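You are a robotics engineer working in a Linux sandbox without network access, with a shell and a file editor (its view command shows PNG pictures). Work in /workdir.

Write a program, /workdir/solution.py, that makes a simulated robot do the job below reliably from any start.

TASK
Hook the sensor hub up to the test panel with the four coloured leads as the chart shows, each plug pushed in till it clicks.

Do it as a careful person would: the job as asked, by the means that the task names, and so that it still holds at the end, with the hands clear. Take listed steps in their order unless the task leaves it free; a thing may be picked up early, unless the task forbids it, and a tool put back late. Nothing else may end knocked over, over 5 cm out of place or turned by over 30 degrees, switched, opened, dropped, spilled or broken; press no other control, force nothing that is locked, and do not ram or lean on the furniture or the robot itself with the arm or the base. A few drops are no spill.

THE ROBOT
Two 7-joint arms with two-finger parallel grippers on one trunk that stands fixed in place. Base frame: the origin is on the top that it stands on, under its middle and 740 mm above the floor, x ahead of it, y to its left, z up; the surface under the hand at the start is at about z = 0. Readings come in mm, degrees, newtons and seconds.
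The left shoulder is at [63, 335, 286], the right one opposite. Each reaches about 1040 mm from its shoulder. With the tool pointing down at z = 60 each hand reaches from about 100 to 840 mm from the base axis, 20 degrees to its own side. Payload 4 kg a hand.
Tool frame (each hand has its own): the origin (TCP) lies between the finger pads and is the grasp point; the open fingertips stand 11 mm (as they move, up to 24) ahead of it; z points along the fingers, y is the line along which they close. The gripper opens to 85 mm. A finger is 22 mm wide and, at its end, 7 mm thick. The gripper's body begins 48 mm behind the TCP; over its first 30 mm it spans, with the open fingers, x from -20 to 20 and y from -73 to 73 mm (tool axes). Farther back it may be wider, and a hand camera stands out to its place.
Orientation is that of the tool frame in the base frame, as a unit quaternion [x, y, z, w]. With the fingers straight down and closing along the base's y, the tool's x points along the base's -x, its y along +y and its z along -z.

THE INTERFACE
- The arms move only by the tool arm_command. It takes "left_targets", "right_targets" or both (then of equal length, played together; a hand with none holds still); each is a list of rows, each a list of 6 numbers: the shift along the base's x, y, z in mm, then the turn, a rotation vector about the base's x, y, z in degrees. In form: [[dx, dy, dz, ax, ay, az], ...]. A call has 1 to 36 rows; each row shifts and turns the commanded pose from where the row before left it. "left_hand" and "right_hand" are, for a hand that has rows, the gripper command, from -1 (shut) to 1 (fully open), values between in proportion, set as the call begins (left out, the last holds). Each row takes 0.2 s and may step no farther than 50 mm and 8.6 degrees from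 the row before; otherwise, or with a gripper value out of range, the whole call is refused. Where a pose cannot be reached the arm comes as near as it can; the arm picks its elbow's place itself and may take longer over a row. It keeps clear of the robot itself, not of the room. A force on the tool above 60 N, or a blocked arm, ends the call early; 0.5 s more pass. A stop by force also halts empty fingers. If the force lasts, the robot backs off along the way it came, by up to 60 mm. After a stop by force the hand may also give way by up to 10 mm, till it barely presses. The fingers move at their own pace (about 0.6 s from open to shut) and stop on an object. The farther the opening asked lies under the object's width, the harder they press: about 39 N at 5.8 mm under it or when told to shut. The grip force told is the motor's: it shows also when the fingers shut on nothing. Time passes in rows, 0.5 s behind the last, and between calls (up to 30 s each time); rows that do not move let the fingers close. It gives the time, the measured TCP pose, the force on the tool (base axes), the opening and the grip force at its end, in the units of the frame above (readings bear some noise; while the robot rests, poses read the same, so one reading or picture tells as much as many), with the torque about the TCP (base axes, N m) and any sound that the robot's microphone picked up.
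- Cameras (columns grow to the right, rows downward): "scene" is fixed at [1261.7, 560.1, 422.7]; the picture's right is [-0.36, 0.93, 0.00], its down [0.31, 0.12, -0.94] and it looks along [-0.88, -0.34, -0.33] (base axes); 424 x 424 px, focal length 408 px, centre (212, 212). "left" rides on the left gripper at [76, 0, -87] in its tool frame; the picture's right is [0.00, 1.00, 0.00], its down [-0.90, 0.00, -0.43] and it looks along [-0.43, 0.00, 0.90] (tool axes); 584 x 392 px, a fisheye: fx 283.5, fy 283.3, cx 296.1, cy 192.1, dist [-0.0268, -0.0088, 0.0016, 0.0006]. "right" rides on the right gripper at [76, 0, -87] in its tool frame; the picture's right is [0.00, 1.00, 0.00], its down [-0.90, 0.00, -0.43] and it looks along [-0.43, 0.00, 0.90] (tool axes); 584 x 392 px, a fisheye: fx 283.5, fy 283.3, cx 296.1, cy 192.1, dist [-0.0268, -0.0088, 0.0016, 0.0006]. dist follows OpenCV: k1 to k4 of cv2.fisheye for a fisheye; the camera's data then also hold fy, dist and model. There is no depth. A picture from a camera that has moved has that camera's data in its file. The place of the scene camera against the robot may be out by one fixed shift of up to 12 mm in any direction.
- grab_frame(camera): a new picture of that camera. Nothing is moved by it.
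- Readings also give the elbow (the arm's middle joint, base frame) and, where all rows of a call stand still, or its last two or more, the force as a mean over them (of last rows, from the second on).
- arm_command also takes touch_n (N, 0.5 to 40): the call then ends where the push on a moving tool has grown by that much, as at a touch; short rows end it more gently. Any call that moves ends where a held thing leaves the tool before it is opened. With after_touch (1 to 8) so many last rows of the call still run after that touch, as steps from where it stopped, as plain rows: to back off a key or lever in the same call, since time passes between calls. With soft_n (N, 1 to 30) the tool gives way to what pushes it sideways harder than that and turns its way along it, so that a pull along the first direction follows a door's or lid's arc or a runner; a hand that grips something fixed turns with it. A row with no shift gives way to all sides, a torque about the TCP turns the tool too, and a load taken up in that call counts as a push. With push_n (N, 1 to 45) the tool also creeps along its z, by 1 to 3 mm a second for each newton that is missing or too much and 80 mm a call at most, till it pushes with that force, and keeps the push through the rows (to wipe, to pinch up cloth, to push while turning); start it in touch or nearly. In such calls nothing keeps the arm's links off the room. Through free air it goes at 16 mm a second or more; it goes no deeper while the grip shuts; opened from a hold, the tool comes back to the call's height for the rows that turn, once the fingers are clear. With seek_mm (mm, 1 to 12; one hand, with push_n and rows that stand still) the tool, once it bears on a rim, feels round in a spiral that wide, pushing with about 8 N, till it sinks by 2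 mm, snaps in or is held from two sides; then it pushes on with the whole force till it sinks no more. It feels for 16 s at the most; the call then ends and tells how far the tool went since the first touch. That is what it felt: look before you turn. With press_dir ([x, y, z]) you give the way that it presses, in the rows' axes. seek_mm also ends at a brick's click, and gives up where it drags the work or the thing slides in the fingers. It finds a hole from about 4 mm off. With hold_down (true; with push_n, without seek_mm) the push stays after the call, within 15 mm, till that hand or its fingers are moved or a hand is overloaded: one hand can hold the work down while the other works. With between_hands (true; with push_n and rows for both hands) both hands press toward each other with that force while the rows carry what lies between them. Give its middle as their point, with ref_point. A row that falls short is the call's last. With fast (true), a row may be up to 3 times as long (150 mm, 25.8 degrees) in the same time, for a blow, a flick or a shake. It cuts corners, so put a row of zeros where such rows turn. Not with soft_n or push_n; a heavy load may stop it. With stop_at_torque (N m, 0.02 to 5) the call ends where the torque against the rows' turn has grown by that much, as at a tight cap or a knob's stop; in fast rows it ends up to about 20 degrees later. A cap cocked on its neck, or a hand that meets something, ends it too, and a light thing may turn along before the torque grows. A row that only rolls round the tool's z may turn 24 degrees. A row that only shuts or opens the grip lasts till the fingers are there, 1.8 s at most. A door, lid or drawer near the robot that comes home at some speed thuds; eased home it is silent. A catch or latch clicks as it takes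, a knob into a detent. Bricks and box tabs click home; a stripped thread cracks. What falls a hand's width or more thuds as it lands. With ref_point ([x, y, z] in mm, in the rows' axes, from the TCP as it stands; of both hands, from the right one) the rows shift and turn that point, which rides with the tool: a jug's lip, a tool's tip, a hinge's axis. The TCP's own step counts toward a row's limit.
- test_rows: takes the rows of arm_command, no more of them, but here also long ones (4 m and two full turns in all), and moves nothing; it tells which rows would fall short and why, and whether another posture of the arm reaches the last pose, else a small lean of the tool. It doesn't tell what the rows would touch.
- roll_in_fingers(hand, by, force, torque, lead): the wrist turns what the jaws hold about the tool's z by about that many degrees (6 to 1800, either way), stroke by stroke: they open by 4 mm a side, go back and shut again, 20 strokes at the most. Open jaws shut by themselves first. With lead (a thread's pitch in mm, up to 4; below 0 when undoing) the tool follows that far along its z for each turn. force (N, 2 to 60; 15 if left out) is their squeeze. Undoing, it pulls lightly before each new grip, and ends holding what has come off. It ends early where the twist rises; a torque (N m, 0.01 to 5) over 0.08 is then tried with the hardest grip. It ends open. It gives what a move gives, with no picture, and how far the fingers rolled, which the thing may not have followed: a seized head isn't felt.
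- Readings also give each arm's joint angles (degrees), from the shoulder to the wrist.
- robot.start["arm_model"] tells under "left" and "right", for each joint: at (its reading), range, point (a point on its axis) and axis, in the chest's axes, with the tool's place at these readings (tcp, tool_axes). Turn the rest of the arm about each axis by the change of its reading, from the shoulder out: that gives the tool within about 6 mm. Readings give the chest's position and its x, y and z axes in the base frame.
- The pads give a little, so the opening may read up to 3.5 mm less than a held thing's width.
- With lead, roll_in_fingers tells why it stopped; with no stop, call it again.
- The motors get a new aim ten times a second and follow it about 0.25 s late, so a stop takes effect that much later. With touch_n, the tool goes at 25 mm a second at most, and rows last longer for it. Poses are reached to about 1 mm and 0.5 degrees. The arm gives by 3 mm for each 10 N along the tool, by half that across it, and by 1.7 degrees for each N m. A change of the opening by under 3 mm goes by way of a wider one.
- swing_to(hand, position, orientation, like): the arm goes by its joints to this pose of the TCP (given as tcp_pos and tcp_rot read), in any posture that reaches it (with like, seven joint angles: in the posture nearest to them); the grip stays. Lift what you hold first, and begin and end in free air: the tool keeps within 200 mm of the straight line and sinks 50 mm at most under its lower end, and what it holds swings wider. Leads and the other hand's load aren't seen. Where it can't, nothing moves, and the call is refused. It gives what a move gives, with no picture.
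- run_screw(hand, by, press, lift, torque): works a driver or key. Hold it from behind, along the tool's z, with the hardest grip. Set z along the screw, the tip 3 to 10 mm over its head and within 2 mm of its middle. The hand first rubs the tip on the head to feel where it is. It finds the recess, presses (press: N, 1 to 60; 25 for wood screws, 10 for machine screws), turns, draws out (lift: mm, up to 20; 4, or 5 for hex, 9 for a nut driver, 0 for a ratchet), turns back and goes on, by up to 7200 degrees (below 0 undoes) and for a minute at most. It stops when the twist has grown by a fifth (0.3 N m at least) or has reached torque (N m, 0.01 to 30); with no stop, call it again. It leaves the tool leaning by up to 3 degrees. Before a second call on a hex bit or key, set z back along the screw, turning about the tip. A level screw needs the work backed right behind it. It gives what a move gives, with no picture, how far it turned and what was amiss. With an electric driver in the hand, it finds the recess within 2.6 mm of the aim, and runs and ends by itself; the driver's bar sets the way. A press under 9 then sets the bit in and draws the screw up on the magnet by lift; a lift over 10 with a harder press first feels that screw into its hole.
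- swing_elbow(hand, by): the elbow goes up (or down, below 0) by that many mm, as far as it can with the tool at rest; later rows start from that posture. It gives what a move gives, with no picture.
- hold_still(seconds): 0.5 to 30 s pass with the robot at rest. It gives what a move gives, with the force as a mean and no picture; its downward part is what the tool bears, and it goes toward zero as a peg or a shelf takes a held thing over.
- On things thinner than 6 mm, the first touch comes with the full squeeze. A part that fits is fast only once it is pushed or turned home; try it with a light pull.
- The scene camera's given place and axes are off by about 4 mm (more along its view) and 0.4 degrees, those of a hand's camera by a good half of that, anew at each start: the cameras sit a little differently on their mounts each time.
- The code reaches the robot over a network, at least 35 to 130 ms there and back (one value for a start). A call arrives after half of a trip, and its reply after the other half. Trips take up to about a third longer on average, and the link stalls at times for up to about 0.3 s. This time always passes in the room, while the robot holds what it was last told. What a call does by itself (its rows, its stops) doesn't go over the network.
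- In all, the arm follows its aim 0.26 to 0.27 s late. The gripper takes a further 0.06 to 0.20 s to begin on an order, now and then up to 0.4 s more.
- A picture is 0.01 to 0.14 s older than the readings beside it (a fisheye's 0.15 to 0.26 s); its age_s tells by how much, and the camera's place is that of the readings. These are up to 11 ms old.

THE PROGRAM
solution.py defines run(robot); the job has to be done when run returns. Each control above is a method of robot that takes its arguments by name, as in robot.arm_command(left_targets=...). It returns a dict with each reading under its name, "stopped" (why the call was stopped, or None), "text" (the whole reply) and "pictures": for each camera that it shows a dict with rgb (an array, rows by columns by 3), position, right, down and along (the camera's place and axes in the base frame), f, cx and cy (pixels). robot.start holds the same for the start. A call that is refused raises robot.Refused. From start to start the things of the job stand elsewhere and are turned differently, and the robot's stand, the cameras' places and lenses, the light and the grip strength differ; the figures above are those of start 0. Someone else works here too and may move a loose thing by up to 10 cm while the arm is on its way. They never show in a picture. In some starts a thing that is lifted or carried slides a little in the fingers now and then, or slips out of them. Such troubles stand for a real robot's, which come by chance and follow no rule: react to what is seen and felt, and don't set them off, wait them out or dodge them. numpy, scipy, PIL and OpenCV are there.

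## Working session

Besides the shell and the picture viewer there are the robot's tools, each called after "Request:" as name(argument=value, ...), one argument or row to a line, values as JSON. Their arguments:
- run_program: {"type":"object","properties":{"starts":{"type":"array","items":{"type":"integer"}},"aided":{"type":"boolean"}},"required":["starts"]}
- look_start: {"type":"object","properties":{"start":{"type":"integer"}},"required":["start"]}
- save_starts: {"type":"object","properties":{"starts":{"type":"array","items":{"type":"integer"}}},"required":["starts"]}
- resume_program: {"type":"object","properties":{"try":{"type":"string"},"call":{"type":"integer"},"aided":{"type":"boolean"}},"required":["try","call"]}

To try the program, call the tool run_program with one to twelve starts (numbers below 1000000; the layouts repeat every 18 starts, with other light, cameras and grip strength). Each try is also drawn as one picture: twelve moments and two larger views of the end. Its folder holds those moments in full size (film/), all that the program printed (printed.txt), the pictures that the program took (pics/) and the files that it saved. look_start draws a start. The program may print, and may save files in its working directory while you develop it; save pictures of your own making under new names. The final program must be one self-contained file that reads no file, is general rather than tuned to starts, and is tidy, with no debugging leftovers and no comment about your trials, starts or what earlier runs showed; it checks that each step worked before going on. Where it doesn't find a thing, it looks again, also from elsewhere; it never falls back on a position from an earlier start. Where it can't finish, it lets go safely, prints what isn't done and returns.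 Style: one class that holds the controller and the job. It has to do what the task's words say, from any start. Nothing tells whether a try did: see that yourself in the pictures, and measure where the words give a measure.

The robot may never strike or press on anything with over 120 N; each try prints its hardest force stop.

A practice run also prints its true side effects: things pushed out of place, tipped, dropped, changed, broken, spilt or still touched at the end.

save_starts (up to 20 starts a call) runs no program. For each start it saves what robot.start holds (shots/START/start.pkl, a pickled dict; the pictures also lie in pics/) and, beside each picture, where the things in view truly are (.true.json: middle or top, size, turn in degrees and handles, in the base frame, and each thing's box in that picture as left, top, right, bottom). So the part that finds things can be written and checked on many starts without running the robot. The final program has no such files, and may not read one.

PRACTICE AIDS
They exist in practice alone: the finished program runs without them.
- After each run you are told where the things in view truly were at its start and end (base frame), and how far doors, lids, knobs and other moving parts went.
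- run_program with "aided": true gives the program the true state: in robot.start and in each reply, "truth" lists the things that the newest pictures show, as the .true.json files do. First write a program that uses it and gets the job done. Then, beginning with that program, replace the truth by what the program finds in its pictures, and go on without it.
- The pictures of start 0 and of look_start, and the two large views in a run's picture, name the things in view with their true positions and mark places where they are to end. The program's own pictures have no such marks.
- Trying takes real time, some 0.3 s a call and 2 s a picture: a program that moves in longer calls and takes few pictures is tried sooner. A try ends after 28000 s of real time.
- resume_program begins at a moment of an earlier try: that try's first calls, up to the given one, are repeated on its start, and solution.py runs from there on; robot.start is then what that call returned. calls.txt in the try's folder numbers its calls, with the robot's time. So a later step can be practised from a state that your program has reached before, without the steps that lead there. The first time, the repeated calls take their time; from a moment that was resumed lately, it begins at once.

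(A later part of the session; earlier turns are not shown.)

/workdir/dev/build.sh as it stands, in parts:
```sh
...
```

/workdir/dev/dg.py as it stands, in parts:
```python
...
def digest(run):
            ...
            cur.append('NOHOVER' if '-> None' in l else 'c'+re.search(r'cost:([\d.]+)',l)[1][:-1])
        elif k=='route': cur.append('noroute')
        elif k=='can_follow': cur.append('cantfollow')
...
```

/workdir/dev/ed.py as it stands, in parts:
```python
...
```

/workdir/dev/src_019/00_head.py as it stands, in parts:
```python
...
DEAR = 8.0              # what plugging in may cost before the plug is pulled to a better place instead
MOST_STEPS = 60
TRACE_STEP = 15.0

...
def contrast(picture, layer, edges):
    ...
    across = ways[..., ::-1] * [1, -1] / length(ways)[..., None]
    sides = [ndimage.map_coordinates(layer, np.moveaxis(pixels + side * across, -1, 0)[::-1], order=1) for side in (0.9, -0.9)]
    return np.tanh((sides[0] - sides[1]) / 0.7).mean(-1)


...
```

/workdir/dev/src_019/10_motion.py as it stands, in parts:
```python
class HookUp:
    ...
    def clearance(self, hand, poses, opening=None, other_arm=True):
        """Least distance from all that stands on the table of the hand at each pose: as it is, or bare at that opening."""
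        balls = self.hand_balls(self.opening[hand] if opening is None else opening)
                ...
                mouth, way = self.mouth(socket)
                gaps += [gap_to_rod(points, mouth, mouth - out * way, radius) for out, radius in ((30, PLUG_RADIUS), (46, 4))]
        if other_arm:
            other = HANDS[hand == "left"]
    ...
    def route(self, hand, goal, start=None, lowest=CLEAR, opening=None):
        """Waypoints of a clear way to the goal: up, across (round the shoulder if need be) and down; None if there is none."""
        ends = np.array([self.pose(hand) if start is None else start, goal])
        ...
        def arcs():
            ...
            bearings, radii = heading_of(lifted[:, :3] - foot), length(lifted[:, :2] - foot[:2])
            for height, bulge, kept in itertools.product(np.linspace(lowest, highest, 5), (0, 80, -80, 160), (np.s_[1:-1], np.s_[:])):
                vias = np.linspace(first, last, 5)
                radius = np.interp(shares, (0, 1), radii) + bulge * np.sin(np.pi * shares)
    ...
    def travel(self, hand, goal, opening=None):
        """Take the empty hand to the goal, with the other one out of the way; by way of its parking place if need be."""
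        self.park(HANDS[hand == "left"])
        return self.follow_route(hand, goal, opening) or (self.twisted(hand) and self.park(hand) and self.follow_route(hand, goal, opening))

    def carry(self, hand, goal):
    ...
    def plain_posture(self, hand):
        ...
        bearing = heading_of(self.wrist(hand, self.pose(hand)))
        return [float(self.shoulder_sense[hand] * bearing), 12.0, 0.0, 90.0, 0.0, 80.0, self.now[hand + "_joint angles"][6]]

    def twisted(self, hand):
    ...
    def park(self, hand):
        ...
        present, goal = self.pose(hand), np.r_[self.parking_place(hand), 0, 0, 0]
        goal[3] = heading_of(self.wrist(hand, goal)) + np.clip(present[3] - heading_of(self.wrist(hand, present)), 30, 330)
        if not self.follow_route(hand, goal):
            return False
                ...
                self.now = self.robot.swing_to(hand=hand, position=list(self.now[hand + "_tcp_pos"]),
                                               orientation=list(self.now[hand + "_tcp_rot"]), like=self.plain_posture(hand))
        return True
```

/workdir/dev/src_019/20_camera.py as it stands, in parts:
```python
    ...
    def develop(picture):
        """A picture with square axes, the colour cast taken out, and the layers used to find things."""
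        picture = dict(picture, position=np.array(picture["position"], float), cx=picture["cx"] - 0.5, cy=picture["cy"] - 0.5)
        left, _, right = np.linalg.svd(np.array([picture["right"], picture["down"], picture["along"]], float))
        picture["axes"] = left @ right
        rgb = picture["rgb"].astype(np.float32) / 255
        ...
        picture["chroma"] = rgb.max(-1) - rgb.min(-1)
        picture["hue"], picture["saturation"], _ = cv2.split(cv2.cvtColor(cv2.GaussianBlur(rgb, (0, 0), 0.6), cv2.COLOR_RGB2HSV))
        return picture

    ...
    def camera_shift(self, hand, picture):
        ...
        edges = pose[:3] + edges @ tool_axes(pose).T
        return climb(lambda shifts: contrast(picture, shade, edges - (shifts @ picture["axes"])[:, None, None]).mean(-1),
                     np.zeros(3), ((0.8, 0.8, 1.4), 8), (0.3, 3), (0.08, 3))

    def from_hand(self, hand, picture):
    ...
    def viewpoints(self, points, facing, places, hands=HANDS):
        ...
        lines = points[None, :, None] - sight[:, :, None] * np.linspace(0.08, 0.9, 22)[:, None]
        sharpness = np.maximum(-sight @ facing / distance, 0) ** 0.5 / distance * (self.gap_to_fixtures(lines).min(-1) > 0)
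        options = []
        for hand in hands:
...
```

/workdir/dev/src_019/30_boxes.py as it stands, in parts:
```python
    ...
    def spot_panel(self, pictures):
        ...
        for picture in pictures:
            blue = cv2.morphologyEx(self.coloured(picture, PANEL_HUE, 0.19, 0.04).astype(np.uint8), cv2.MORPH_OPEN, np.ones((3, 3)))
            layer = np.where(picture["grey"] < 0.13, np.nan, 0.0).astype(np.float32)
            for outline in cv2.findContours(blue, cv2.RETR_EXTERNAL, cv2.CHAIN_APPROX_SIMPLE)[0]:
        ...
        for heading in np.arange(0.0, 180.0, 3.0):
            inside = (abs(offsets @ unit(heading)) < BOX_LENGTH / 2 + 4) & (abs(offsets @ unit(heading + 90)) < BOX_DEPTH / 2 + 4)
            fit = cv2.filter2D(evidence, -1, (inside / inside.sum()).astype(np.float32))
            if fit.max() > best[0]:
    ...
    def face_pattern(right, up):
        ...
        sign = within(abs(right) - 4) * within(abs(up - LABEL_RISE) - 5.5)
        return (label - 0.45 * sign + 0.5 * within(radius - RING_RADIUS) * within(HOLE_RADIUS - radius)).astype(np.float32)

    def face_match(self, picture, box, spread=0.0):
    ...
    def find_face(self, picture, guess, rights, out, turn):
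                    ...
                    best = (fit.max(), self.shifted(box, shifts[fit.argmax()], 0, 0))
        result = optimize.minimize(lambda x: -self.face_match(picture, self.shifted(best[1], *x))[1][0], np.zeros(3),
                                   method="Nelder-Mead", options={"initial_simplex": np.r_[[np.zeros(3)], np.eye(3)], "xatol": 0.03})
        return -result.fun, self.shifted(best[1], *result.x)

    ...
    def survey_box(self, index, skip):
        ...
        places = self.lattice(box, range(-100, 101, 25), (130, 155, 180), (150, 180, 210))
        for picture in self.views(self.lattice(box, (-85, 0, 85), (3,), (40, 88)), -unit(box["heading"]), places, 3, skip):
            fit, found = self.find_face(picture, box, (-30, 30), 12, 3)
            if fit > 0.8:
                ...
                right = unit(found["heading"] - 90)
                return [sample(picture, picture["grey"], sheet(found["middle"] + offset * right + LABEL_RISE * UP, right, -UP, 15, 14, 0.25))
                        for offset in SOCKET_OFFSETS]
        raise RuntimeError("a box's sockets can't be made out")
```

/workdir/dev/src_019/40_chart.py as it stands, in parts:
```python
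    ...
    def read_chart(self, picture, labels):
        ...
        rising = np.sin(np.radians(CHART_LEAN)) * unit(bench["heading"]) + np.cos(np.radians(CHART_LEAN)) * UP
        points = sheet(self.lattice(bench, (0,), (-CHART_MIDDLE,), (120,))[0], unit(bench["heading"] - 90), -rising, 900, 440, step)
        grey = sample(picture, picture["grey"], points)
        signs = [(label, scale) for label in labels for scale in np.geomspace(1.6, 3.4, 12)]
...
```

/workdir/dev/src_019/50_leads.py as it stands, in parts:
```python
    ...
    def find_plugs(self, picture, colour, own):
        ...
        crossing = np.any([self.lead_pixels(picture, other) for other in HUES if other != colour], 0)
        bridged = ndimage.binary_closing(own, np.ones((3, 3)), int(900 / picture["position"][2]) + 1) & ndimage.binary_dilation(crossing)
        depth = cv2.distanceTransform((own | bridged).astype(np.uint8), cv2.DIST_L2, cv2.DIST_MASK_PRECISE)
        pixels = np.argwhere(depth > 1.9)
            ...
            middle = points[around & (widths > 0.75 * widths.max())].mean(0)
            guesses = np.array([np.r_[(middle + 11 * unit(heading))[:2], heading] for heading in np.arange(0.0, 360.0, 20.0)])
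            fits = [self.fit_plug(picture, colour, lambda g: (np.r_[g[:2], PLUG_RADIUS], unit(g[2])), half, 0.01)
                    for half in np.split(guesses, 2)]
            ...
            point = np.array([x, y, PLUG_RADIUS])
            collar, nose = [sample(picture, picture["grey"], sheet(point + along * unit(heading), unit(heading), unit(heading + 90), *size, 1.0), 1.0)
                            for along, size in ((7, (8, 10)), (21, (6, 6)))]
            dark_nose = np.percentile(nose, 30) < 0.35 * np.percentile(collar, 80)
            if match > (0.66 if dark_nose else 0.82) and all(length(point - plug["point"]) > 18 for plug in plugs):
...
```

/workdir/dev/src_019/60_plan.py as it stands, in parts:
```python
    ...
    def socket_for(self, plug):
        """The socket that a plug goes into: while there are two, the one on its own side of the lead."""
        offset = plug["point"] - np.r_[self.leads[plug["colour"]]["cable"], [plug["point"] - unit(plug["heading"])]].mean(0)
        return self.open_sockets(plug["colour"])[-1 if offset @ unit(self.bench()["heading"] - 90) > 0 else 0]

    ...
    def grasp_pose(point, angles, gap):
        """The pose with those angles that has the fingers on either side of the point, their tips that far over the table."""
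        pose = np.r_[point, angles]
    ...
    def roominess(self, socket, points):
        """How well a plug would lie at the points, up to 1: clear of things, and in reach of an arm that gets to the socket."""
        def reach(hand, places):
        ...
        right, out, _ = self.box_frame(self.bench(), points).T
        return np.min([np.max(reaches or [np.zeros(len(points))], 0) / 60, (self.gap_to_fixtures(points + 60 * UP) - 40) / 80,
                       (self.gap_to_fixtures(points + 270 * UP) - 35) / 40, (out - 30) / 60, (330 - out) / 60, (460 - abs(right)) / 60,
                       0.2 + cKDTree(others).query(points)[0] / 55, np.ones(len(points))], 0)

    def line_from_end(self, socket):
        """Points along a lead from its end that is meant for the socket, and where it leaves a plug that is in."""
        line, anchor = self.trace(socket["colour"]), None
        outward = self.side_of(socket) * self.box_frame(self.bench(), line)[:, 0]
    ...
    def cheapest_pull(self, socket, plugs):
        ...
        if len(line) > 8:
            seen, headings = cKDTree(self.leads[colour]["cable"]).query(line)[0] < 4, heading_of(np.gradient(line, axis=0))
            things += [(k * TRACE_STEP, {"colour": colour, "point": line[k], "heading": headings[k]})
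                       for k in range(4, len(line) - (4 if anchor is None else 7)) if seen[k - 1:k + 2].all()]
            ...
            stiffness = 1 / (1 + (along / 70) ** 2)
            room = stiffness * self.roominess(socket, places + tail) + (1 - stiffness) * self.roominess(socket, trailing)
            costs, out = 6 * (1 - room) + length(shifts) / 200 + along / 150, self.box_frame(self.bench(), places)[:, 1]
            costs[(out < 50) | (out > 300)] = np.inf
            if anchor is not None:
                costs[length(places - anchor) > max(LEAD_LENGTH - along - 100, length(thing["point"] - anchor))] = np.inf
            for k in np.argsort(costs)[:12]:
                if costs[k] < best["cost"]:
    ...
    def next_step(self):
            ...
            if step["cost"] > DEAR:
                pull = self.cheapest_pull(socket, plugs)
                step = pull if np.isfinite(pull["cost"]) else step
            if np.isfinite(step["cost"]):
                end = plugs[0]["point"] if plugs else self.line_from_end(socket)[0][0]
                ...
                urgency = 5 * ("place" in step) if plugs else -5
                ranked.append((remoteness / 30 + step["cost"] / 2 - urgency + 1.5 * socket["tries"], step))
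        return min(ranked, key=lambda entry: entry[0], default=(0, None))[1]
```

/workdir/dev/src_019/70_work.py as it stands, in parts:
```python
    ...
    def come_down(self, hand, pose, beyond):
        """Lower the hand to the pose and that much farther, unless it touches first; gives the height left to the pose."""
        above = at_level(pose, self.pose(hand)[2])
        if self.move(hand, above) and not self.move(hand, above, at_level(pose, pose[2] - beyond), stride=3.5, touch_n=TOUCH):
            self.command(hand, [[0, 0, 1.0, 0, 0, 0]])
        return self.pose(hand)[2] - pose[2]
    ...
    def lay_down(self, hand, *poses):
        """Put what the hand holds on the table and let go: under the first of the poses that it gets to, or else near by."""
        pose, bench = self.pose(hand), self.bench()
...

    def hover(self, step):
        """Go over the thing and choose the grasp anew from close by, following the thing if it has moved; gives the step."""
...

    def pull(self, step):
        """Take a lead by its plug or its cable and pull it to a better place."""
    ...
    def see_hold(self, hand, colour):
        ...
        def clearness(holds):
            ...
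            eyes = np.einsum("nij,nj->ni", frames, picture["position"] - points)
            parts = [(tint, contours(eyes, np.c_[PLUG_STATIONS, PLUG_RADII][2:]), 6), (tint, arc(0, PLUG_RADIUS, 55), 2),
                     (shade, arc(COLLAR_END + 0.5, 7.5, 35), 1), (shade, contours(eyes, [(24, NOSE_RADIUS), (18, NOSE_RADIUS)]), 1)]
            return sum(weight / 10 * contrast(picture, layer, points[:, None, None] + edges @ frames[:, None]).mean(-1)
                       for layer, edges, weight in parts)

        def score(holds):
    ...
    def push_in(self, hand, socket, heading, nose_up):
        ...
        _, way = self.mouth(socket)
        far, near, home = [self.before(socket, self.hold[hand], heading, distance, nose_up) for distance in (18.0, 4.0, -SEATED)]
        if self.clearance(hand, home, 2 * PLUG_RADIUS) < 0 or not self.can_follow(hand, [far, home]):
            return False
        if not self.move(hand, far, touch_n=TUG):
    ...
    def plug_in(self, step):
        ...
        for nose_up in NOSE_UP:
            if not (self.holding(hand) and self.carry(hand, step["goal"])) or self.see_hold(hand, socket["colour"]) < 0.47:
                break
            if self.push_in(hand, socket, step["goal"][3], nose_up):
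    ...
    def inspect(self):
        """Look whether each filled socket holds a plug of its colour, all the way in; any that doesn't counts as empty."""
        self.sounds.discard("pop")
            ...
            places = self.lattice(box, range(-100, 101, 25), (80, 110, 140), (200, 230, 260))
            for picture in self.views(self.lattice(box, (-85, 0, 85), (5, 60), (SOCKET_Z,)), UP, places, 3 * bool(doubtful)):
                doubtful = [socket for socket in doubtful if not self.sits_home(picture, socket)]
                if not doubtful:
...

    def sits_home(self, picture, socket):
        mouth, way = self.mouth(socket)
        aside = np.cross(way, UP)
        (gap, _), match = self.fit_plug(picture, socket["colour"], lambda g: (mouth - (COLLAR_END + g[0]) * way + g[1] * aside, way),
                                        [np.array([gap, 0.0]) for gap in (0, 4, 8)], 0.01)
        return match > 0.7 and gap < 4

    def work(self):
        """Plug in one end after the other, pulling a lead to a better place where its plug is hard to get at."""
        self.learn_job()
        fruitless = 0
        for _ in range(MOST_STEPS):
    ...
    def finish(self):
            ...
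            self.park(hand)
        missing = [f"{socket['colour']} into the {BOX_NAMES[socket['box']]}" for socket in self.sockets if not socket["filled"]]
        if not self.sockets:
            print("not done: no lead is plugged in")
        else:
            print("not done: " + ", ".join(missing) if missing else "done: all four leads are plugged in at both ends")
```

```bash
cd /workdir/dev; cat > /tmp/e1.py <<'E'
import sys; sys.path.insert(0,'/workdir/dev')
from ed import *
f='00_head.py'
sub(f,'''    sides = [ndimage.map_coordinates(layer, np.moveaxis(pixels + side * across, -1, 0)[::-1], order=1) for side in (0.9, -0.9)]
''','''    sides = [ndimage.map_coordinates(layer, np.moveaxis(pixels + side * across, -1, 0)[::-1], order=1)
             for side in (0.9, -0.9)]
''')
sub(f,'''MOST_STEPS = 60
''','''POOR = 10.0             # what a step may cost before it is put off till other leads are out of its way
MOST_STEPS = 80
''')
f='10_motion.py'
sub(f,'"""Least distance from all that stands on the table of the hand at each pose: as it is, or bare at that opening."""',
      '"""The hand\'s least distance from things at each pose: as it is now, or empty and at that opening."""')
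sub(f,'''                gaps += [gap_to_rod(points, mouth, mouth - out * way, radius) for out, radius in ((30, PLUG_RADIUS), (46, 4))]
''','''                gaps += [gap_to_rod(points, mouth, mouth - 30 * way, PLUG_RADIUS),
                         gap_to_rod(points, mouth, mouth - 46 * way, 4)]
''')
sub(f,'"""Waypoints of a clear way to the goal: up, across (round the shoulder if need be) and down; None if there is none."""',
      '"""Waypoints of a clear way to the goal, or None: up, across (round the shoulder if need be) and down."""')
sub(f,'''            for height, bulge, kept in itertools.product(np.linspace(lowest, highest, 5), (0, 80, -80, 160), (np.s_[1:-1], np.s_[:])):
''','''            heights = np.linspace(lowest, highest, 5)
            for height, bulge, kept in itertools.product(heights, (0, 80, -80, 160), (np.s_[1:-1], np.s_[:])):
''')
sub(f,'"""Take the empty hand to the goal, with the other one out of the way; by way of its parking place if need be."""',
      '"""Take the empty hand to the goal with the other one parked, untwisting the arm first if need be."""')
sub(f,'''        return self.follow_route(hand, goal, opening) or (self.twisted(hand) and self.park(hand) and self.follow_route(hand, goal, opening))
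''','''        if self.follow_route(hand, goal, opening):
            return True
        return self.twisted(hand) and self.park(hand) and self.follow_route(hand, goal, opening)
''')
sub(f,'''        return [float(self.shoulder_sense[hand] * bearing), 12.0, 0.0, 90.0, 0.0, 80.0, self.now[hand + "_joint angles"][6]]
''','''        first, last = float(self.shoulder_sense[hand] * bearing), self.now[hand + "_joint angles"][6]
        return [first, 12.0, 0.0, 90.0, 0.0, 80.0, last]
''')
sub(f,'''        goal[3] = heading_of(self.wrist(hand, goal)) + np.clip(present[3] - heading_of(self.wrist(hand, present)), 30, 330)
''','''        wound = present[3] - heading_of(self.wrist(hand, present))
        goal[3] = heading_of(self.wrist(hand, goal)) + np.clip(wound, 30, 330)
''')
sub(f,'''                                               orientation=list(self.now[hand + "_tcp_rot"]), like=self.plain_posture(hand))
''','''                                               orientation=list(self.now[hand + "_tcp_rot"]),
                                               like=self.plain_posture(hand))
''')
f='20_camera.py'
sub(f,'''        picture = dict(picture, position=np.array(picture["position"], float), cx=picture["cx"] - 0.5, cy=picture["cy"] - 0.5)
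''','''        picture = dict(picture, position=np.array(picture["position"], float),
                       cx=picture["cx"] - 0.5, cy=picture["cy"] - 0.5)
''')
sub(f,'''        picture["hue"], picture["saturation"], _ = cv2.split(cv2.cvtColor(cv2.GaussianBlur(rgb, (0, 0), 0.6), cv2.COLOR_RGB2HSV))
''','''        smooth = cv2.GaussianBlur(rgb, (0, 0), 0.6)
        picture["hue"], picture["saturation"], _ = cv2.split(cv2.cvtColor(smooth, cv2.COLOR_RGB2HSV))
''')
sub(f,'''        return climb(lambda shifts: contrast(picture, shade, edges - (shifts @ picture["axes"])[:, None, None]).mean(-1),
                     np.zeros(3), ((0.8, 0.8, 1.4), 8), (0.3, 3), (0.08, 3))
''','''
        def clearness(shifts):
            return contrast(picture, shade, edges - (shifts @ picture["axes"])[:, None, None]).mean(-1)

        return climb(clearness, np.zeros(3), ((0.8, 0.8, 1.4), 8), (0.3, 3), (0.08, 3))
''')
sub(f,'''        sharpness = np.maximum(-sight @ facing / distance, 0) ** 0.5 / distance * (self.gap_to_fixtures(lines).min(-1) > 0)
''','''        unhidden = self.gap_to_fixtures(lines).min(-1) > 0
        sharpness = np.maximum(-sight @ facing / distance, 0) ** 0.5 / distance * unhidden
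''')
f='30_boxes.py'
sub(f,'''            blue = cv2.morphologyEx(self.coloured(picture, PANEL_HUE, 0.19, 0.04).astype(np.uint8), cv2.MORPH_OPEN, np.ones((3, 3)))
''','''            blue = self.coloured(picture, PANEL_HUE, 0.19, 0.04).astype(np.uint8)
            blue = cv2.morphologyEx(blue, cv2.MORPH_OPEN, np.ones((3, 3)))
''')
sub(f,'''            inside = (abs(offsets @ unit(heading)) < BOX_LENGTH / 2 + 4) & (abs(offsets @ unit(heading + 90)) < BOX_DEPTH / 2 + 4)
''','''            along, across = abs(offsets @ unit(heading)), abs(offsets @ unit(heading + 90))
            inside = (along < BOX_LENGTH / 2 + 4) & (across < BOX_DEPTH / 2 + 4)
''')
sub(f,'''        return (label - 0.45 * sign + 0.5 * within(radius - RING_RADIUS) * within(HOLE_RADIUS - radius)).astype(np.float32)
''','''        ring = within(radius - RING_RADIUS) * within(HOLE_RADIUS - radius)
        return (label - 0.45 * sign + 0.5 * ring).astype(np.float32)
''')
sub(f,'''        result = optimize.minimize(lambda x: -self.face_match(picture, self.shifted(best[1], *x))[1][0], np.zeros(3),
                                   method="Nelder-Mead", options={"initial_simplex": np.r_[[np.zeros(3)], np.eye(3)], "xatol": 0.03})
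''','''        result = optimize.minimize(lambda x: -self.face_match(picture, self.shifted(best[1], *x))[1][0], np.zeros(3),
                                   method="Nelder-Mead", options={"initial_simplex": np.eye(4, 3, -1), "xatol": 0.03})
''')
sub(f,'''        for picture in self.views(self.lattice(box, (-85, 0, 85), (3,), (40, 88)), -unit(box["heading"]), places, 3, skip):
''','''        face = self.lattice(box, (-85, 0, 85), (3,), (40, 88))
        for picture in self.views(face, -unit(box["heading"]), places, 3, skip):
''')
sub(f,'''                return [sample(picture, picture["grey"], sheet(found["middle"] + offset * right + LABEL_RISE * UP, right, -UP, 15, 14, 0.25))
                        for offset in SOCKET_OFFSETS]
''','''                label = sheet(found["middle"] + LABEL_RISE * UP, right, -UP, 15, 14, 0.25)
                return [sample(picture, picture["grey"], label + offset * right) for offset in SOCKET_OFFSETS]
''')
f='40_chart.py'
sub(f,'''        points = sheet(self.lattice(bench, (0,), (-CHART_MIDDLE,), (120,))[0], unit(bench["heading"] - 90), -rising, 900, 440, step)
''','''        centre = self.lattice(bench, (0,), (-CHART_MIDDLE,), (120,))[0]
        points = sheet(centre, unit(bench["heading"] - 90), -rising, 900, 440, step)
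''')
f='50_leads.py'
sub(f,'''        bridged = ndimage.binary_closing(own, np.ones((3, 3)), int(900 / picture["position"][2]) + 1) & ndimage.binary_dilation(crossing)
''','''        closed = ndimage.binary_closing(own, np.ones((3, 3)), int(900 / picture["position"][2]) + 1)
        bridged = closed & ndimage.binary_dilation(crossing)
''')
sub(f,'''            guesses = np.array([np.r_[(middle + 11 * unit(heading))[:2], heading] for heading in np.arange(0.0, 360.0, 20.0)])
''','''            headings = np.arange(0.0, 360.0, 20.0)
            guesses = np.c_[(middle + 11 * unit(headings))[:, :2], headings]
''')
sub(f,'''            collar, nose = [sample(picture, picture["grey"], sheet(point + along * unit(heading), unit(heading), unit(heading + 90), *size, 1.0), 1.0)
                            for along, size in ((7, (8, 10)), (21, (6, 6)))]
''','''            axis, aside = unit(heading), unit(heading + 90)
            collar = sample(picture, picture["grey"], sheet(point + 7 * axis, axis, aside, 8, 10, 1.0), 1.0)
            nose = sample(picture, picture["grey"], sheet(point + 21 * axis, axis, aside, 6, 6, 1.0), 1.0)
''')
f='60_plan.py'
sub(f,'''        offset = plug["point"] - np.r_[self.leads[plug["colour"]]["cable"], [plug["point"] - unit(plug["heading"])]].mean(0)
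''','''        behind = np.r_[self.leads[plug["colour"]]["cable"], [plug["point"] - unit(plug["heading"])]]
        offset = plug["point"] - behind.mean(0)
''')
sub(f,'"""The pose with those angles that has the fingers on either side of the point, their tips that far over the table."""',
      '"""The pose with those angles that has the fingers about the point, their tips that far over the table."""')
sub(f,'"""How well a plug would lie at the points, up to 1: clear of things, and in reach of an arm that gets to the socket."""',
      '"""How well a plug would lie at the points, up to 1: clear of things, in reach of an arm that serves it."""')
cut(f,'''        return np.min([np.max(reaches or''','''    def line_from_end''','''        return np.min([np.max(reaches or [np.zeros(len(points))], 0) / 60,
                       (self.gap_to_fixtures(points + 60 * UP) - 40) / 80,
                       (self.gap_to_fixtures(points + 270 * UP) - 35) / 40,
                       (out - 30) / 60, (330 - out) / 60, (460 - abs(right)) / 60,
                       0.2 + cKDTree(others).query(points)[0] / 55, np.ones(len(points))], 0)

''')
sub(f,'''            seen, headings = cKDTree(self.leads[colour]["cable"]).query(line)[0] < 4, heading_of(np.gradient(line, axis=0))
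''','''            seen = cKDTree(self.leads[colour]["cable"]).query(line)[0] < 4
            headings = heading_of(np.gradient(line, axis=0))
''')
sub(f,'''            room = stiffness * self.roominess(socket, places + tail) + (1 - stiffness) * self.roominess(socket, trailing)
''','''            room = (stiffness * self.roominess(socket, places + tail)
                    + (1 - stiffness) * self.roominess(socket, trailing))
''')
sub(f,'''                costs[length(places - anchor) > max(LEAD_LENGTH - along - 100, length(thing["point"] - anchor))] = np.inf
''','''                slack = max(LEAD_LENGTH - along - 100, length(thing["point"] - anchor))
                costs[length(places - anchor) > slack] = np.inf
''')
sub(f,'''                pull = self.cheapest_pull(socket, plugs)
                step = pull if np.isfinite(pull["cost"]) else step
''','''                step = min(step, self.cheapest_pull(socket, plugs), key=lambda option: option["cost"])
''')
sub(f,'''                ranked.append((remoteness / 30 + step["cost"] / 2 - urgency + 1.5 * socket["tries"], step))
''','''                trouble = step["cost"] / 2 + 4 * max(step["cost"] - POOR, 0) + 1.5 * socket["tries"]
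                ranked.append((remoteness / 30 + trouble - urgency, step))
''')
f='70_work.py'
sub(f,'"""Lower the hand to the pose and that much farther, unless it touches first; gives the height left to the pose."""',
      '"""Lower the hand to the pose and that much farther, unless it touches first; gives its height over the pose."""')
sub(f,'''        above = at_level(pose, self.pose(hand)[2])
        if self.move(hand, above) and not self.move(hand, above, at_level(pose, pose[2] - beyond), stride=3.5, touch_n=TOUCH):
''','''        above, below = at_level(pose, self.pose(hand)[2]), at_level(pose, pose[2] - beyond)
        if self.move(hand, above) and not self.move(hand, above, below, stride=3.5, touch_n=TOUCH):
''')
sub(f,'"""Put what the hand holds on the table and let go: under the first of the poses that it gets to, or else near by."""',
      '"""Put down what the hand holds and let go: under the first of the poses that it gets to, or else near by."""')
cut(f,'    def hover(self, step):','    def pull(self','''    def close_options(self, step, picture):
        """The ways to do a step by a close picture; none if the thing is gone. Hidden neighbours are remembered."""
        seen, socket = self.see_leads(picture), step["socket"]
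        thing = self.find_again(step["thing"], seen)
        if thing is None:
            return []
        for colour, lead in seen.items():
            lead["plugs"] += [plug for plug in self.leads[colour]["plugs"]
                              if all(length(plug["point"] - other["point"]) > 35 for other in lead["plugs"])]
        if "place" in step:
            options = self.transfers(thing, step["place"], seen)
        else:
            options = self.insertions(thing, socket, seen)
        daring = step["blocked"] or socket["tries"] > 3
        return [dict(option, socket=socket) for option in options if daring or not option["blocked"]]

    def hover(self, step):
        """Go over the thing and choose the grasp anew from close by, following the thing if it has moved."""
        for _ in range(4):
            hand = step["hand"]
            if not self.travel(hand, at_level(step["pose"], HOVER), GRASP_OPENING):
                break
            options, here = self.close_options(step, self.photograph(hand)), self.pose(hand)
            if not options:
                break
            step = min(options, key=lambda o: o["cost"] + (o["hand"] != hand or abs(o["pose"][3] - here[3]) > 60))
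            off = step["pose"] - here
            if step["hand"] == hand and length(off[:2]) < 25 and abs(off[3]) < 25:
                way = self.route(hand, step["goal"], step["pose"], CARRY)
                onward = 40 * self.mouth(step["socket"])[1] * ("place" not in step) - 25 * UP
                if way and self.can_follow(hand, [step["pose"], *way, step["goal"] + np.r_[onward, 0, 0, 0]]):
                    return step
                break
        self.failures.append(step)
        return None

''')
sub(f,'''            parts = [(tint, contours(eyes, np.c_[PLUG_STATIONS, PLUG_RADII][2:]), 6), (tint, arc(0, PLUG_RADIUS, 55), 2),
                     (shade, arc(COLLAR_END + 0.5, 7.5, 35), 1), (shade, contours(eyes, [(24, NOSE_RADIUS), (18, NOSE_RADIUS)]), 1)]
''','''            parts = [(tint, contours(eyes, np.c_[PLUG_STATIONS, PLUG_RADII][2:]), 6),
                     (tint, arc(0, PLUG_RADIUS, 55), 2),
                     (shade, arc(COLLAR_END + 0.5, 7.5, 35), 1),
                     (shade, contours(eyes, [(24, NOSE_RADIUS), (18, NOSE_RADIUS)]), 1)]
''')
sub(f,'''        far, near, home = [self.before(socket, self.hold[hand], heading, distance, nose_up) for distance in (18.0, 4.0, -SEATED)]
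''','''        far, near, home = [self.before(socket, self.hold[hand], heading, distance, nose_up)
                           for distance in (18.0, 4.0, -SEATED)]
''')
sub(f,'''            if not (self.holding(hand) and self.carry(hand, step["goal"])) or self.see_hold(hand, socket["colour"]) < 0.47:
''','''            carried = self.holding(hand) and self.carry(hand, step["goal"])
            if not carried or self.see_hold(hand, socket["colour"]) < 0.47:
''')
sub(f,'"""Look whether each filled socket holds a plug of its colour, all the way in; any that doesn\'t counts as empty."""',
      '"""Look whether each filled socket has its plug all the way in; any that hasn\'t counts as empty again."""')
sub(f,'''            for picture in self.views(self.lattice(box, (-85, 0, 85), (5, 60), (SOCKET_Z,)), UP, places, 3 * bool(doubtful)):
''','''            row = self.lattice(box, (-85, 0, 85), (5, 60), (SOCKET_Z,))
            for picture in self.views(row, UP, places, 3 if doubtful else 0):
''')
cut(f,'''    def sits_home''','''    def work''','''    def sits_home(self, picture, socket):
        """Whether the picture shows a plug of the socket's colour with its collar against the ring."""
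        mouth, way = self.mouth(socket)

        def place(offsets):
            return mouth - (COLLAR_END + offsets[0]) * way + offsets[1] * np.cross(way, UP), way

        (gap, _), match = self.fit_plug(picture, socket["colour"], place, np.array([(0.0, 0), (4, 0), (8, 0)]), 0.01)
        return match > 0.7 and gap < 4

''')
sub(f,'''        missing = [f"{socket['colour']} into the {BOX_NAMES[socket['box']]}" for socket in self.sockets if not socket["filled"]]
        if not self.sockets:
            print("not done: no lead is plugged in")
        else:
            print("not done: " + ", ".join(missing) if missing else "done: all four leads are plugged in at both ends")
''','''        missing = [f"{socket['colour']} into the {BOX_NAMES[socket['box']]}"
                   for socket in self.sockets if not socket["filled"]]
        if not self.sockets:
            print("not done: no lead is plugged in")
        elif missing:
            print("not done:", ", ".join(missing))
        else:
            print("done: all four leads are plugged in at both ends")
''')
E
python3 /tmp/e1.py; cd ..; dev/build.sh dev/tail.py; awk 'length>120 {print FILENAME":"FNR": "$0}' src/*.py; python3 -c "
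import numpy as np; print(np.eye(4,3,-1))"; cd dev; for a in "12 13" "15 16"; do python3 t_state.py 019_start41019 $a; done; python3 t_plan.py | cut -c1-5,130-
```

```text
1401 solution.py
[[0. 0. 0.]
 [1. 0. 0.]
 [0. 1. 0.]
 [0. 0. 1.]]
yellow 624 [([223.0, 242.0], -89), ([-332.0, 194.0], 81)]
orange 573 [([336.0, 39.0], -75)]
green 376 [([376.0, 217.0], -88), ([-172.0, 238.0], 88)]
purple 459 [([302.0, 164.0], -94)]
9.0 (np.float64(0.5), 'right', 'purple', True, array([302., 164.,   8.]), array([ 495., -556.,   24.,  132.,    0.,    0.]), '', np.False_)
yellow 589 [([225.0, 243.0], -88), ([-334.0, 196.0], 86)]
orange 528 [([336.0, 36.0], -75)]
green 530 [([327.0, 216.0], -47), ([-166.0, 243.0], 93)]
purple 457 [([302.0, 162.0], -94)]
7.2 (np.float64(7.6), 'right', 'green', False, array([115., 278.,   3.]), array([ 289., -513.,   24.,  274.,    0.,    0.]), array([197.,  85.,   3.]), np.False_)
 0 A   0  0  0.4|  5 p [-2, 53] [-2, 263] 2.7
 1 A2  0  0  0.2|  9 o [4, 46] [-76, 240] 3.8
 2 B   0  0  0.5|  4 p [-195, 64]  1.5
 3 B   0  0  0.5|  4 p [1, 25] [150, 174] 5.9
 4 B   0-12  2.6|  9 o [-244, 22] [-138, 128] 2.4
 5 C   0  0  0.2|  3 g [-202, 138]  0.5
 6 A   0  0  0.4|  3 p [-171, 44]  2.7
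 7 B   0  0  0.5|  3 p [-156, 49]  2.2
 8 A2  0  0  0.2|  4 p [-176, 131]  0.2
 9 B   0  0  0.5|  8 y [-202, 189] [-202, 129] 2.0
10 A2  0  0  0.2|  5 y [185, 57]  1.5
11 B   0  0  0.5|  6 y [91, 218] [229, 160] 4.8
12 B   0  0  0.5|  3 p [-152, 39]  3.8
13 C  15 12  2.2|  3 p [-197, 142]  0.5
14 B   0  0  0.5|  4 o [-172, 94]  0.2
15 B   0  0  0.5|  10 o [-162, 69]  1.5
16 B   0  0  0.5|  5 o [-7, 52] [99, 158] 5.4
17 A2  0  0  0.2|  9 o [1, 56] [149, 205] 3.4
```

```bash
cd /workdir/dev; python3 - <<'E'
from ed import *
sub('70_work.py','"""Go over the thing and choose the grasp anew from close by, following the thing if it has moved."""','"""Go over the thing, following it if it has moved; gives the step as chosen anew from there, or None."""')
s=open('tail.py').read()
inj='''    # fault injection, practice only
    count = {"n": 0, "armed": None}
    def lose(hand):
        note("INJECT drop", job.pose(hand))
        robot.arm_command(**{hand + "_targets": [[0.0] * 6] * 5, hand + "_hand": -0.4})
        robot.arm_command(**{hand + "_targets": [[0, 0, 10.0, 0, 0, 0]] * 2})
        job.now = robot.arm_command(**{hand + "_targets": [[0.0] * 6] * 5, hand + "_hand": -1})
        job.robot.calls += 3
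    plug_in, carry, pinch, ease_off = job.plug_in, job.carry, job.pinch, job.ease_off
    def plug_in2(step):
        count["n"] += 1; count["armed"] = {2: "mid", 3: "fore", 5: "end", 6: "aft", 8: "socket"}.get(count["n"])
        r = plug_in(step); count["armed"] = None; return r
    def pinch2(g):
        if count["armed"] in ("fore", "aft"):
            d = (6 if count["armed"] == "fore" else -6) * unit(g["thing"]["heading"]); note("INJECT slide", d)
            g["thing"] = dict(g["thing"], point=g["thing"]["point"] + d); g["pose"] = g["pose"] + np.r_[d, 0, 0, 0]
        return pinch(g)
    def carry2(hand, goal):
        if count["armed"] in ("mid", "end"):
            carry(hand, goal if count["armed"] == "end" else at_level((goal + job.pose(hand)) / 2, CARRY)); count["armed"] = None
            lose(hand); return False
        return carry(hand, goal)
    def ease2(hand):
        ease_off(hand)
        if count["armed"] == "socket":
            count["armed"] = None; note("INJECT in socket")
            job.now = robot.arm_command(**{hand + "_targets": [[0.0] * 6] * 5, hand + "_hand": -0.4})
            robot.arm_command(**{hand + "_targets": [[0, 0, 8.0, 0, 0, 0]] * 3})
            job.now = robot.arm_command(**{hand + "_targets": [[0.0] * 6] * 5, hand + "_hand": -1})
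            job.robot.calls += 3
    job.plug_in, job.carry, job.pinch, job.ease_off = plug_in2, carry2, pinch2, ease2
    try:
        try:
'''
open('tail_f.py','w').write(s.replace('    try:\n        try:\n',inj))
s=open('dg.py').read()
if 'INJECT' not in s: open('dg.py','w').write(s.replace("        elif k=='route':","        elif k=='INJECT': cur.append('*'+w[3]+'*')\n        elif k=='route':"))
E
./build.sh dev/tail_f.py
```

```text
1432 solution.py
```

Request:
run_program(
  starts=[15,0,5,4,8,33],
  aided=true,
)

```text
start 15: the program ran to its end; ended at 1898 s after 889 calls; force stops 0; side effects: none; picture: runs/020_start15/film.png
truly, at the start (base frame, mm): green lead middle [318.0, -465.0, 3.0]; green plug middle [116.0, -282.0, 8.0], turned 41.0 degrees; green plug middle [519.0, -651.0, 8.0], turned 33.0 degrees; yellow lead middle [217.0, -347.0, 4.0]; yellow plug middle [32.0, -139.0, 8.0], turned 35.0 degrees; yellow plug middle [391.0, -561.0, 8.0], turned -131.0 degrees; purple lead middle [322.0, -363.0, 3.0]; purple plug middle [134.0, -164.0, 8.0], turned 115.0 degrees; purple plug middle [510.0, -563.0, 8.0], turned 68.0 degrees; orange lead middle [454.0, -352.0, 3.0]; orange plug middle [241.0, -170.0, 8.0], turned 54.0 degrees; orange plug middle [668.0, -532.0, 8.0], turned 60.0 degrees; hook-up chart middle [600.0, -96.0, 133.0], turned -51.0 degrees
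truly, at the end (base frame, mm): green lead middle [365.0, -371.0, 40.0]; green plug middle [319.0, -174.0, 53.0], turned -46.0 degrees; green plug middle [528.0, -383.0, 52.0], turned 144.0 degrees; yellow lead middle [287.0, -291.0, 24.0]; yellow plug middle [254.0, -108.0, 51.0], turned -44.0 degrees; yellow plug middle [496.0, -349.0, 52.0], turned 142.0 degrees; purple lead middle [351.0, -353.0, 22.0]; purple plug middle [352.0, -205.0, 51.0], turned -34.0 degrees; purple plug middle [464.0, -318.0, 53.0], turned -40.0 degrees; orange lead middle [333.0, -301.0, 19.0]; orange plug middle [286.0, -140.0, 52.0], turned 138.0 degrees; orange plug middle [431.0, -284.0, 52.0], turned -37.0 degrees
from the left, the hub takes yellow orange green purple and the panel orange purple yellow green
orange clicked into the hub
purple clicked into the hub
yellow clicked into the panel
orange clicked into the panel
purple clicked into the panel
green clicked into the panel
yellow clicked into the hub
green clicked into the hub
done: all four leads are plugged in at both ends

start 0: the program ran to its end; ended at 885 s after 428 calls; force stops 0; side effects: none; picture: runs/020_start0/film.png
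truly, at the start (base frame, mm): green lead middle [512.0, 121.0, 3.0]; green plug middle [316.0, -70.0, 8.0], turned 138.0 degrees; green plug middle [710.0, 311.0, 8.0], turned 138.0 degrees; yellow lead middle [358.0, 133.0, 3.0]; yellow plug middle [140.0, -43.0, 8.0], turned 133.0 degrees; yellow plug middle [575.0, 310.0, 8.0], turned 139.0 degrees; purple lead middle [444.0, 382.0, 3.0]; purple plug middle [233.0, 207.0, 8.0], turned -159.0 degrees; purple plug middle [656.0, 555.0, 8.0], turned 155.0 degrees; orange lead middle [283.0, 299.0, 3.0]; orange plug middle [59.0, 131.0, 8.0], turned 131.0 degrees; orange plug middle [506.0, 468.0, 8.0], turned 137.0 degrees; hook-up chart middle [241.0, 554.0, 133.0], turned 47.0 degrees
truly, at the end (base frame, mm): green lead middle [439.0, 275.0, 25.0]; green plug middle [244.0, 248.0, 51.0], turned 162.0 degrees; green plug middle [453.0, 457.0, 53.0], turned 47.0 degrees; yellow lead middle [350.0, 217.0, 19.0]; yellow plug middle [179.0, 183.0, 51.0], turned 59.0 degrees; yellow plug middle [420.0, 424.0, 52.0], turned -114.0 degrees; purple lead middle [448.0, 265.0, 24.0]; purple plug middle [276.0, 281.0, 52.0], turned 54.0 degrees; purple plug middle [388.0, 393.0, 51.0], turned 16.0 degrees; orange lead middle [342.0, 246.0, 19.0]; orange plug middle [211.0, 216.0, 51.0], turned -55.0 degrees; orange plug middle [355.0, 360.0, 52.0], turned -133.0 degrees; hook-up chart middle [241.0, 554.0, 133.0], turned 47.0 degrees
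from the left, the hub takes yellow orange green purple and the panel orange purple yellow green
yellow clicked into the panel
purple clicked into the hub
orange clicked into the panel
orange clicked into the hub
green clicked into the hub
yellow clicked into the hub
purple clicked into the panel
green clicked into the panel
done: all four leads are plugged in at both ends

start 5: the program ran to its end; ended at 1230 s after 556 calls; force stops 0; side effects: none; picture: runs/020_start5/film.png
truly, at the start (base frame, mm): green lead middle [221.0, 323.0, 4.0]; green plug middle [447.0, 475.0, 8.0], turned -55.0 degrees; green plug middle [-15.0, 184.0, 8.0], turned 123.0 degrees; yellow lead middle [354.0, 430.0, 5.0]; yellow plug middle [566.0, 612.0, 8.0], turned 105.0 degrees; yellow plug middle [141.0, 247.0, 8.0], turned -135.0 degrees; purple lead middle [307.0, 368.0, 4.0]; purple plug middle [492.0, 569.0, 8.0], turned -128.0 degrees; purple plug middle [124.0, 164.0, 8.0], turned -39.0 degrees; orange lead middle [355.0, 290.0, 3.0]; orange plug middle [570.0, 469.0, 8.0], turned -46.0 degrees; orange plug middle [140.0, 110.0, 8.0], turned -40.0 degrees; hook-up chart middle [586.0, 66.0, 133.0], turned -137.0 degrees
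truly, at the end (base frame, mm): green lead middle [258.0, 281.0, 23.0]; green plug middle [463.0, 317.0, 52.0], turned -128.0 degrees; green plug middle [254.0, 107.0, 52.0], turned -136.0 degrees; yellow lead middle [344.0, 347.0, 23.0]; yellow plug middle [528.0, 382.0, 51.0], turned -132.0 degrees; yellow plug middle [287.0, 141.0, 51.0], turned 98.0 degrees; purple lead middle [321.0, 307.0, 22.0]; purple plug middle [431.0, 285.0, 53.0], turned 85.0 degrees; purple plug middle [319.0, 173.0, 52.0], turned 47.0 degrees; orange lead middle [373.0, 358.0, 45.0]; orange plug middle [496.0, 349.0, 52.0], turned 46.0 degrees; orange plug middle [351.0, 206.0, 52.0], turned 153.0 degrees
from the left, the hub takes yellow orange green purple and the panel orange purple yellow green
yellow clicked into the panel
green clicked into the hub
orange clicked into the panel
purple clicked into the panel
purple clicked into the hub
yellow clicked into the hub
orange clicked into the hub
green clicked into the panel
done: all four leads are plugged in at both ends

start 4: the program ran to its end; ended at 1350 s after 621 calls; force stops 0; side effects: none; picture: runs/020_start4/film.png
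truly, at the start (base frame, mm): green lead middle [344.0, -482.0, 3.0]; green plug middle [138.0, -301.0, 8.0], turned 52.0 degrees; green plug middle [548.0, -665.0, 8.0], turned 53.0 degrees; yellow lead middle [224.0, -297.0, 3.0]; yellow plug middle [4.0, -123.0, 8.0], turned 56.0 degrees; yellow plug middle [444.0, -471.0, 8.0], turned 62.0 degrees; purple lead middle [282.0, -221.0, 4.0]; purple plug middle [77.0, -39.0, 8.0], turned -148.0 degrees; purple plug middle [494.0, -392.0, 8.0], turned -34.0 degrees; orange lead middle [387.0, -300.0, 3.0]; orange plug middle [216.0, -79.0, 8.0], turned 56.0 degrees; orange plug middle [559.0, -521.0, 8.0], turned 158.0 degrees; hook-up chart middle [596.0, -111.0, 133.0], turned -37.0 degrees
truly, at the end (base frame, mm): green lead middle [325.0, -347.0, 21.0]; green plug middle [319.0, -173.0, 51.0], turned 27.0 degrees; green plug middle [529.0, -382.0, 51.0], turned -108.0 degrees; yellow lead middle [287.0, -288.0, 20.0]; yellow plug middle [254.0, -107.0, 52.0], turned -42.0 degrees; yellow plug middle [496.0, -349.0, 51.0], turned -164.0 degrees; purple lead middle [324.0, -318.0, 17.0]; purple plug middle [352.0, -205.0, 51.0], turned -45.0 degrees; purple plug middle [464.0, -317.0, 52.0], turned -45.0 degrees; orange lead middle [342.0, -272.0, 19.0]; orange plug middle [286.0, -141.0, 51.0], turned 175.0 degrees; orange plug middle [431.0, -286.0, 52.0], turned 144.0 degrees
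from the left, the hub takes yellow orange green purple and the panel orange purple yellow green
yellow clicked into the panel
orange clicked into the panel
purple clicked into the hub
green clicked into the hub
orange clicked into the hub
green clicked into the panel
yellow clicked into the hub
purple clicked into the panel
done: all four leads are plugged in at both ends

start 8: the program ran to its end; ended at 885 s after 439 calls; force stops 0; side effects: none; picture: runs/020_start8/film.png
truly, at the start (base frame, mm): green lead middle [538.0, 39.0, 3.0]; green plug middle [367.0, -176.0, 8.0], turned 145.0 degrees; green plug middle [711.0, 251.0, 8.0], turned 146.0 degrees; yellow lead middle [561.0, 126.0, 3.0]; yellow plug middle [359.0, -68.0, 8.0], turned 138.0 degrees; yellow plug middle [762.0, 321.0, 8.0], turned 144.0 degrees; purple lead middle [519.0, 256.0, 3.0]; purple plug middle [343.0, 46.0, 8.0], turned -149.0 degrees; purple plug middle [696.0, 465.0, 8.0], turned 165.0 degrees; orange lead middle [364.0, 210.0, 3.0]; orange plug middle [153.0, 25.0, 8.0], turned 136.0 degrees; orange plug middle [573.0, 396.0, 8.0], turned 142.0 degrees; hook-up chart middle [307.0, 497.0, 133.0], turned 38.0 degrees
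truly, at the end (base frame, mm): green lead middle [504.0, 191.0, 22.0]; green plug middle [314.0, 178.0, 51.0], turned 59.0 degrees; green plug middle [524.0, 386.0, 51.0], turned -115.0 degrees; yellow lead middle [458.0, 149.0, 25.0]; yellow plug middle [250.0, 113.0, 52.0], turned 177.0 degrees; yellow plug middle [491.0, 354.0, 52.0], turned -124.0 degrees; purple lead middle [503.0, 233.0, 28.0]; purple plug middle [347.0, 210.0, 51.0], turned 150.0 degrees; purple plug middle [459.0, 322.0, 51.0], turned 43.0 degrees; orange lead middle [407.0, 144.0, 19.0]; orange plug middle [282.0, 145.0, 52.0], turned 45.0 degrees; orange plug middle [427.0, 289.0, 51.0], turned -123.0 degrees; hook-up chart middle [307.0, 497.0, 133.0], turned 38.0 degrees
from the left, the hub takes yellow orange green purple and the panel orange purple yellow green
purple clicked into the hub
orange clicked into the panel
yellow clicked into the hub
green clicked into the panel
orange clicked into the hub
yellow clicked into the panel
purple clicked into the panel
green clicked into the hub
done: all four leads are plugged in at both ends

start 33: the program ran to its end; ended at 1235 s after 573 calls; force stops 0; side effects: none; picture: runs/020_start33/film.png
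truly, at the start (base frame, mm): green lead middle [318.0, -465.0, 3.0]; green plug middle [116.0, -282.0, 8.0], turned 41.0 degrees; green plug middle [519.0, -651.0, 8.0], turned 33.0 degrees; yellow lead middle [217.0, -347.0, 4.0]; yellow plug middle [32.0, -139.0, 8.0], turned 35.0 degrees; yellow plug middle [391.0, -561.0, 8.0], turned -131.0 degrees; purple lead middle [322.0, -363.0, 3.0]; purple plug middle [134.0, -164.0, 8.0], turned 115.0 degrees; purple plug middle [510.0, -563.0, 8.0], turned 68.0 degrees; orange lead middle [454.0, -352.0, 3.0]; orange plug middle [241.0, -170.0, 8.0], turned 54.0 degrees; orange plug middle [668.0, -532.0, 8.0], turned 60.0 degrees; hook-up chart middle [600.0, -96.0, 133.0], turned -51.0 degrees
truly, at the end (base frame, mm): green lead middle [346.0, -348.0, 38.0]; green plug middle [320.0, -173.0, 52.0], turned 135.0 degrees; green plug middle [529.0, -382.0, 52.0], turned -45.0 degrees; yellow lead middle [289.0, -315.0, 24.0]; yellow plug middle [255.0, -108.0, 51.0], turned -44.0 degrees; yellow plug middle [496.0, -349.0, 51.0], turned -50.0 degrees; purple lead middle [332.0, -345.0, 24.0]; purple plug middle [352.0, -205.0, 52.0], turned 13.0 degrees; purple plug middle [463.0, -318.0, 52.0], turned -44.0 degrees; orange lead middle [350.0, -320.0, 25.0]; orange plug middle [287.0, -140.0, 51.0], turned 122.0 degrees; orange plug middle [431.0, -285.0, 52.0], turned -86.0 degrees
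from the left, the hub takes yellow orange green purple and the panel orange purple yellow green
orange clicked into the hub
purple clicked into the hub
purple clicked into the panel
green clicked into the hub
yellow clicked into the panel
orange clicked into the panel
yellow clicked into the hub
green clicked into the panel
done: all four leads are plugged in at both ends
```

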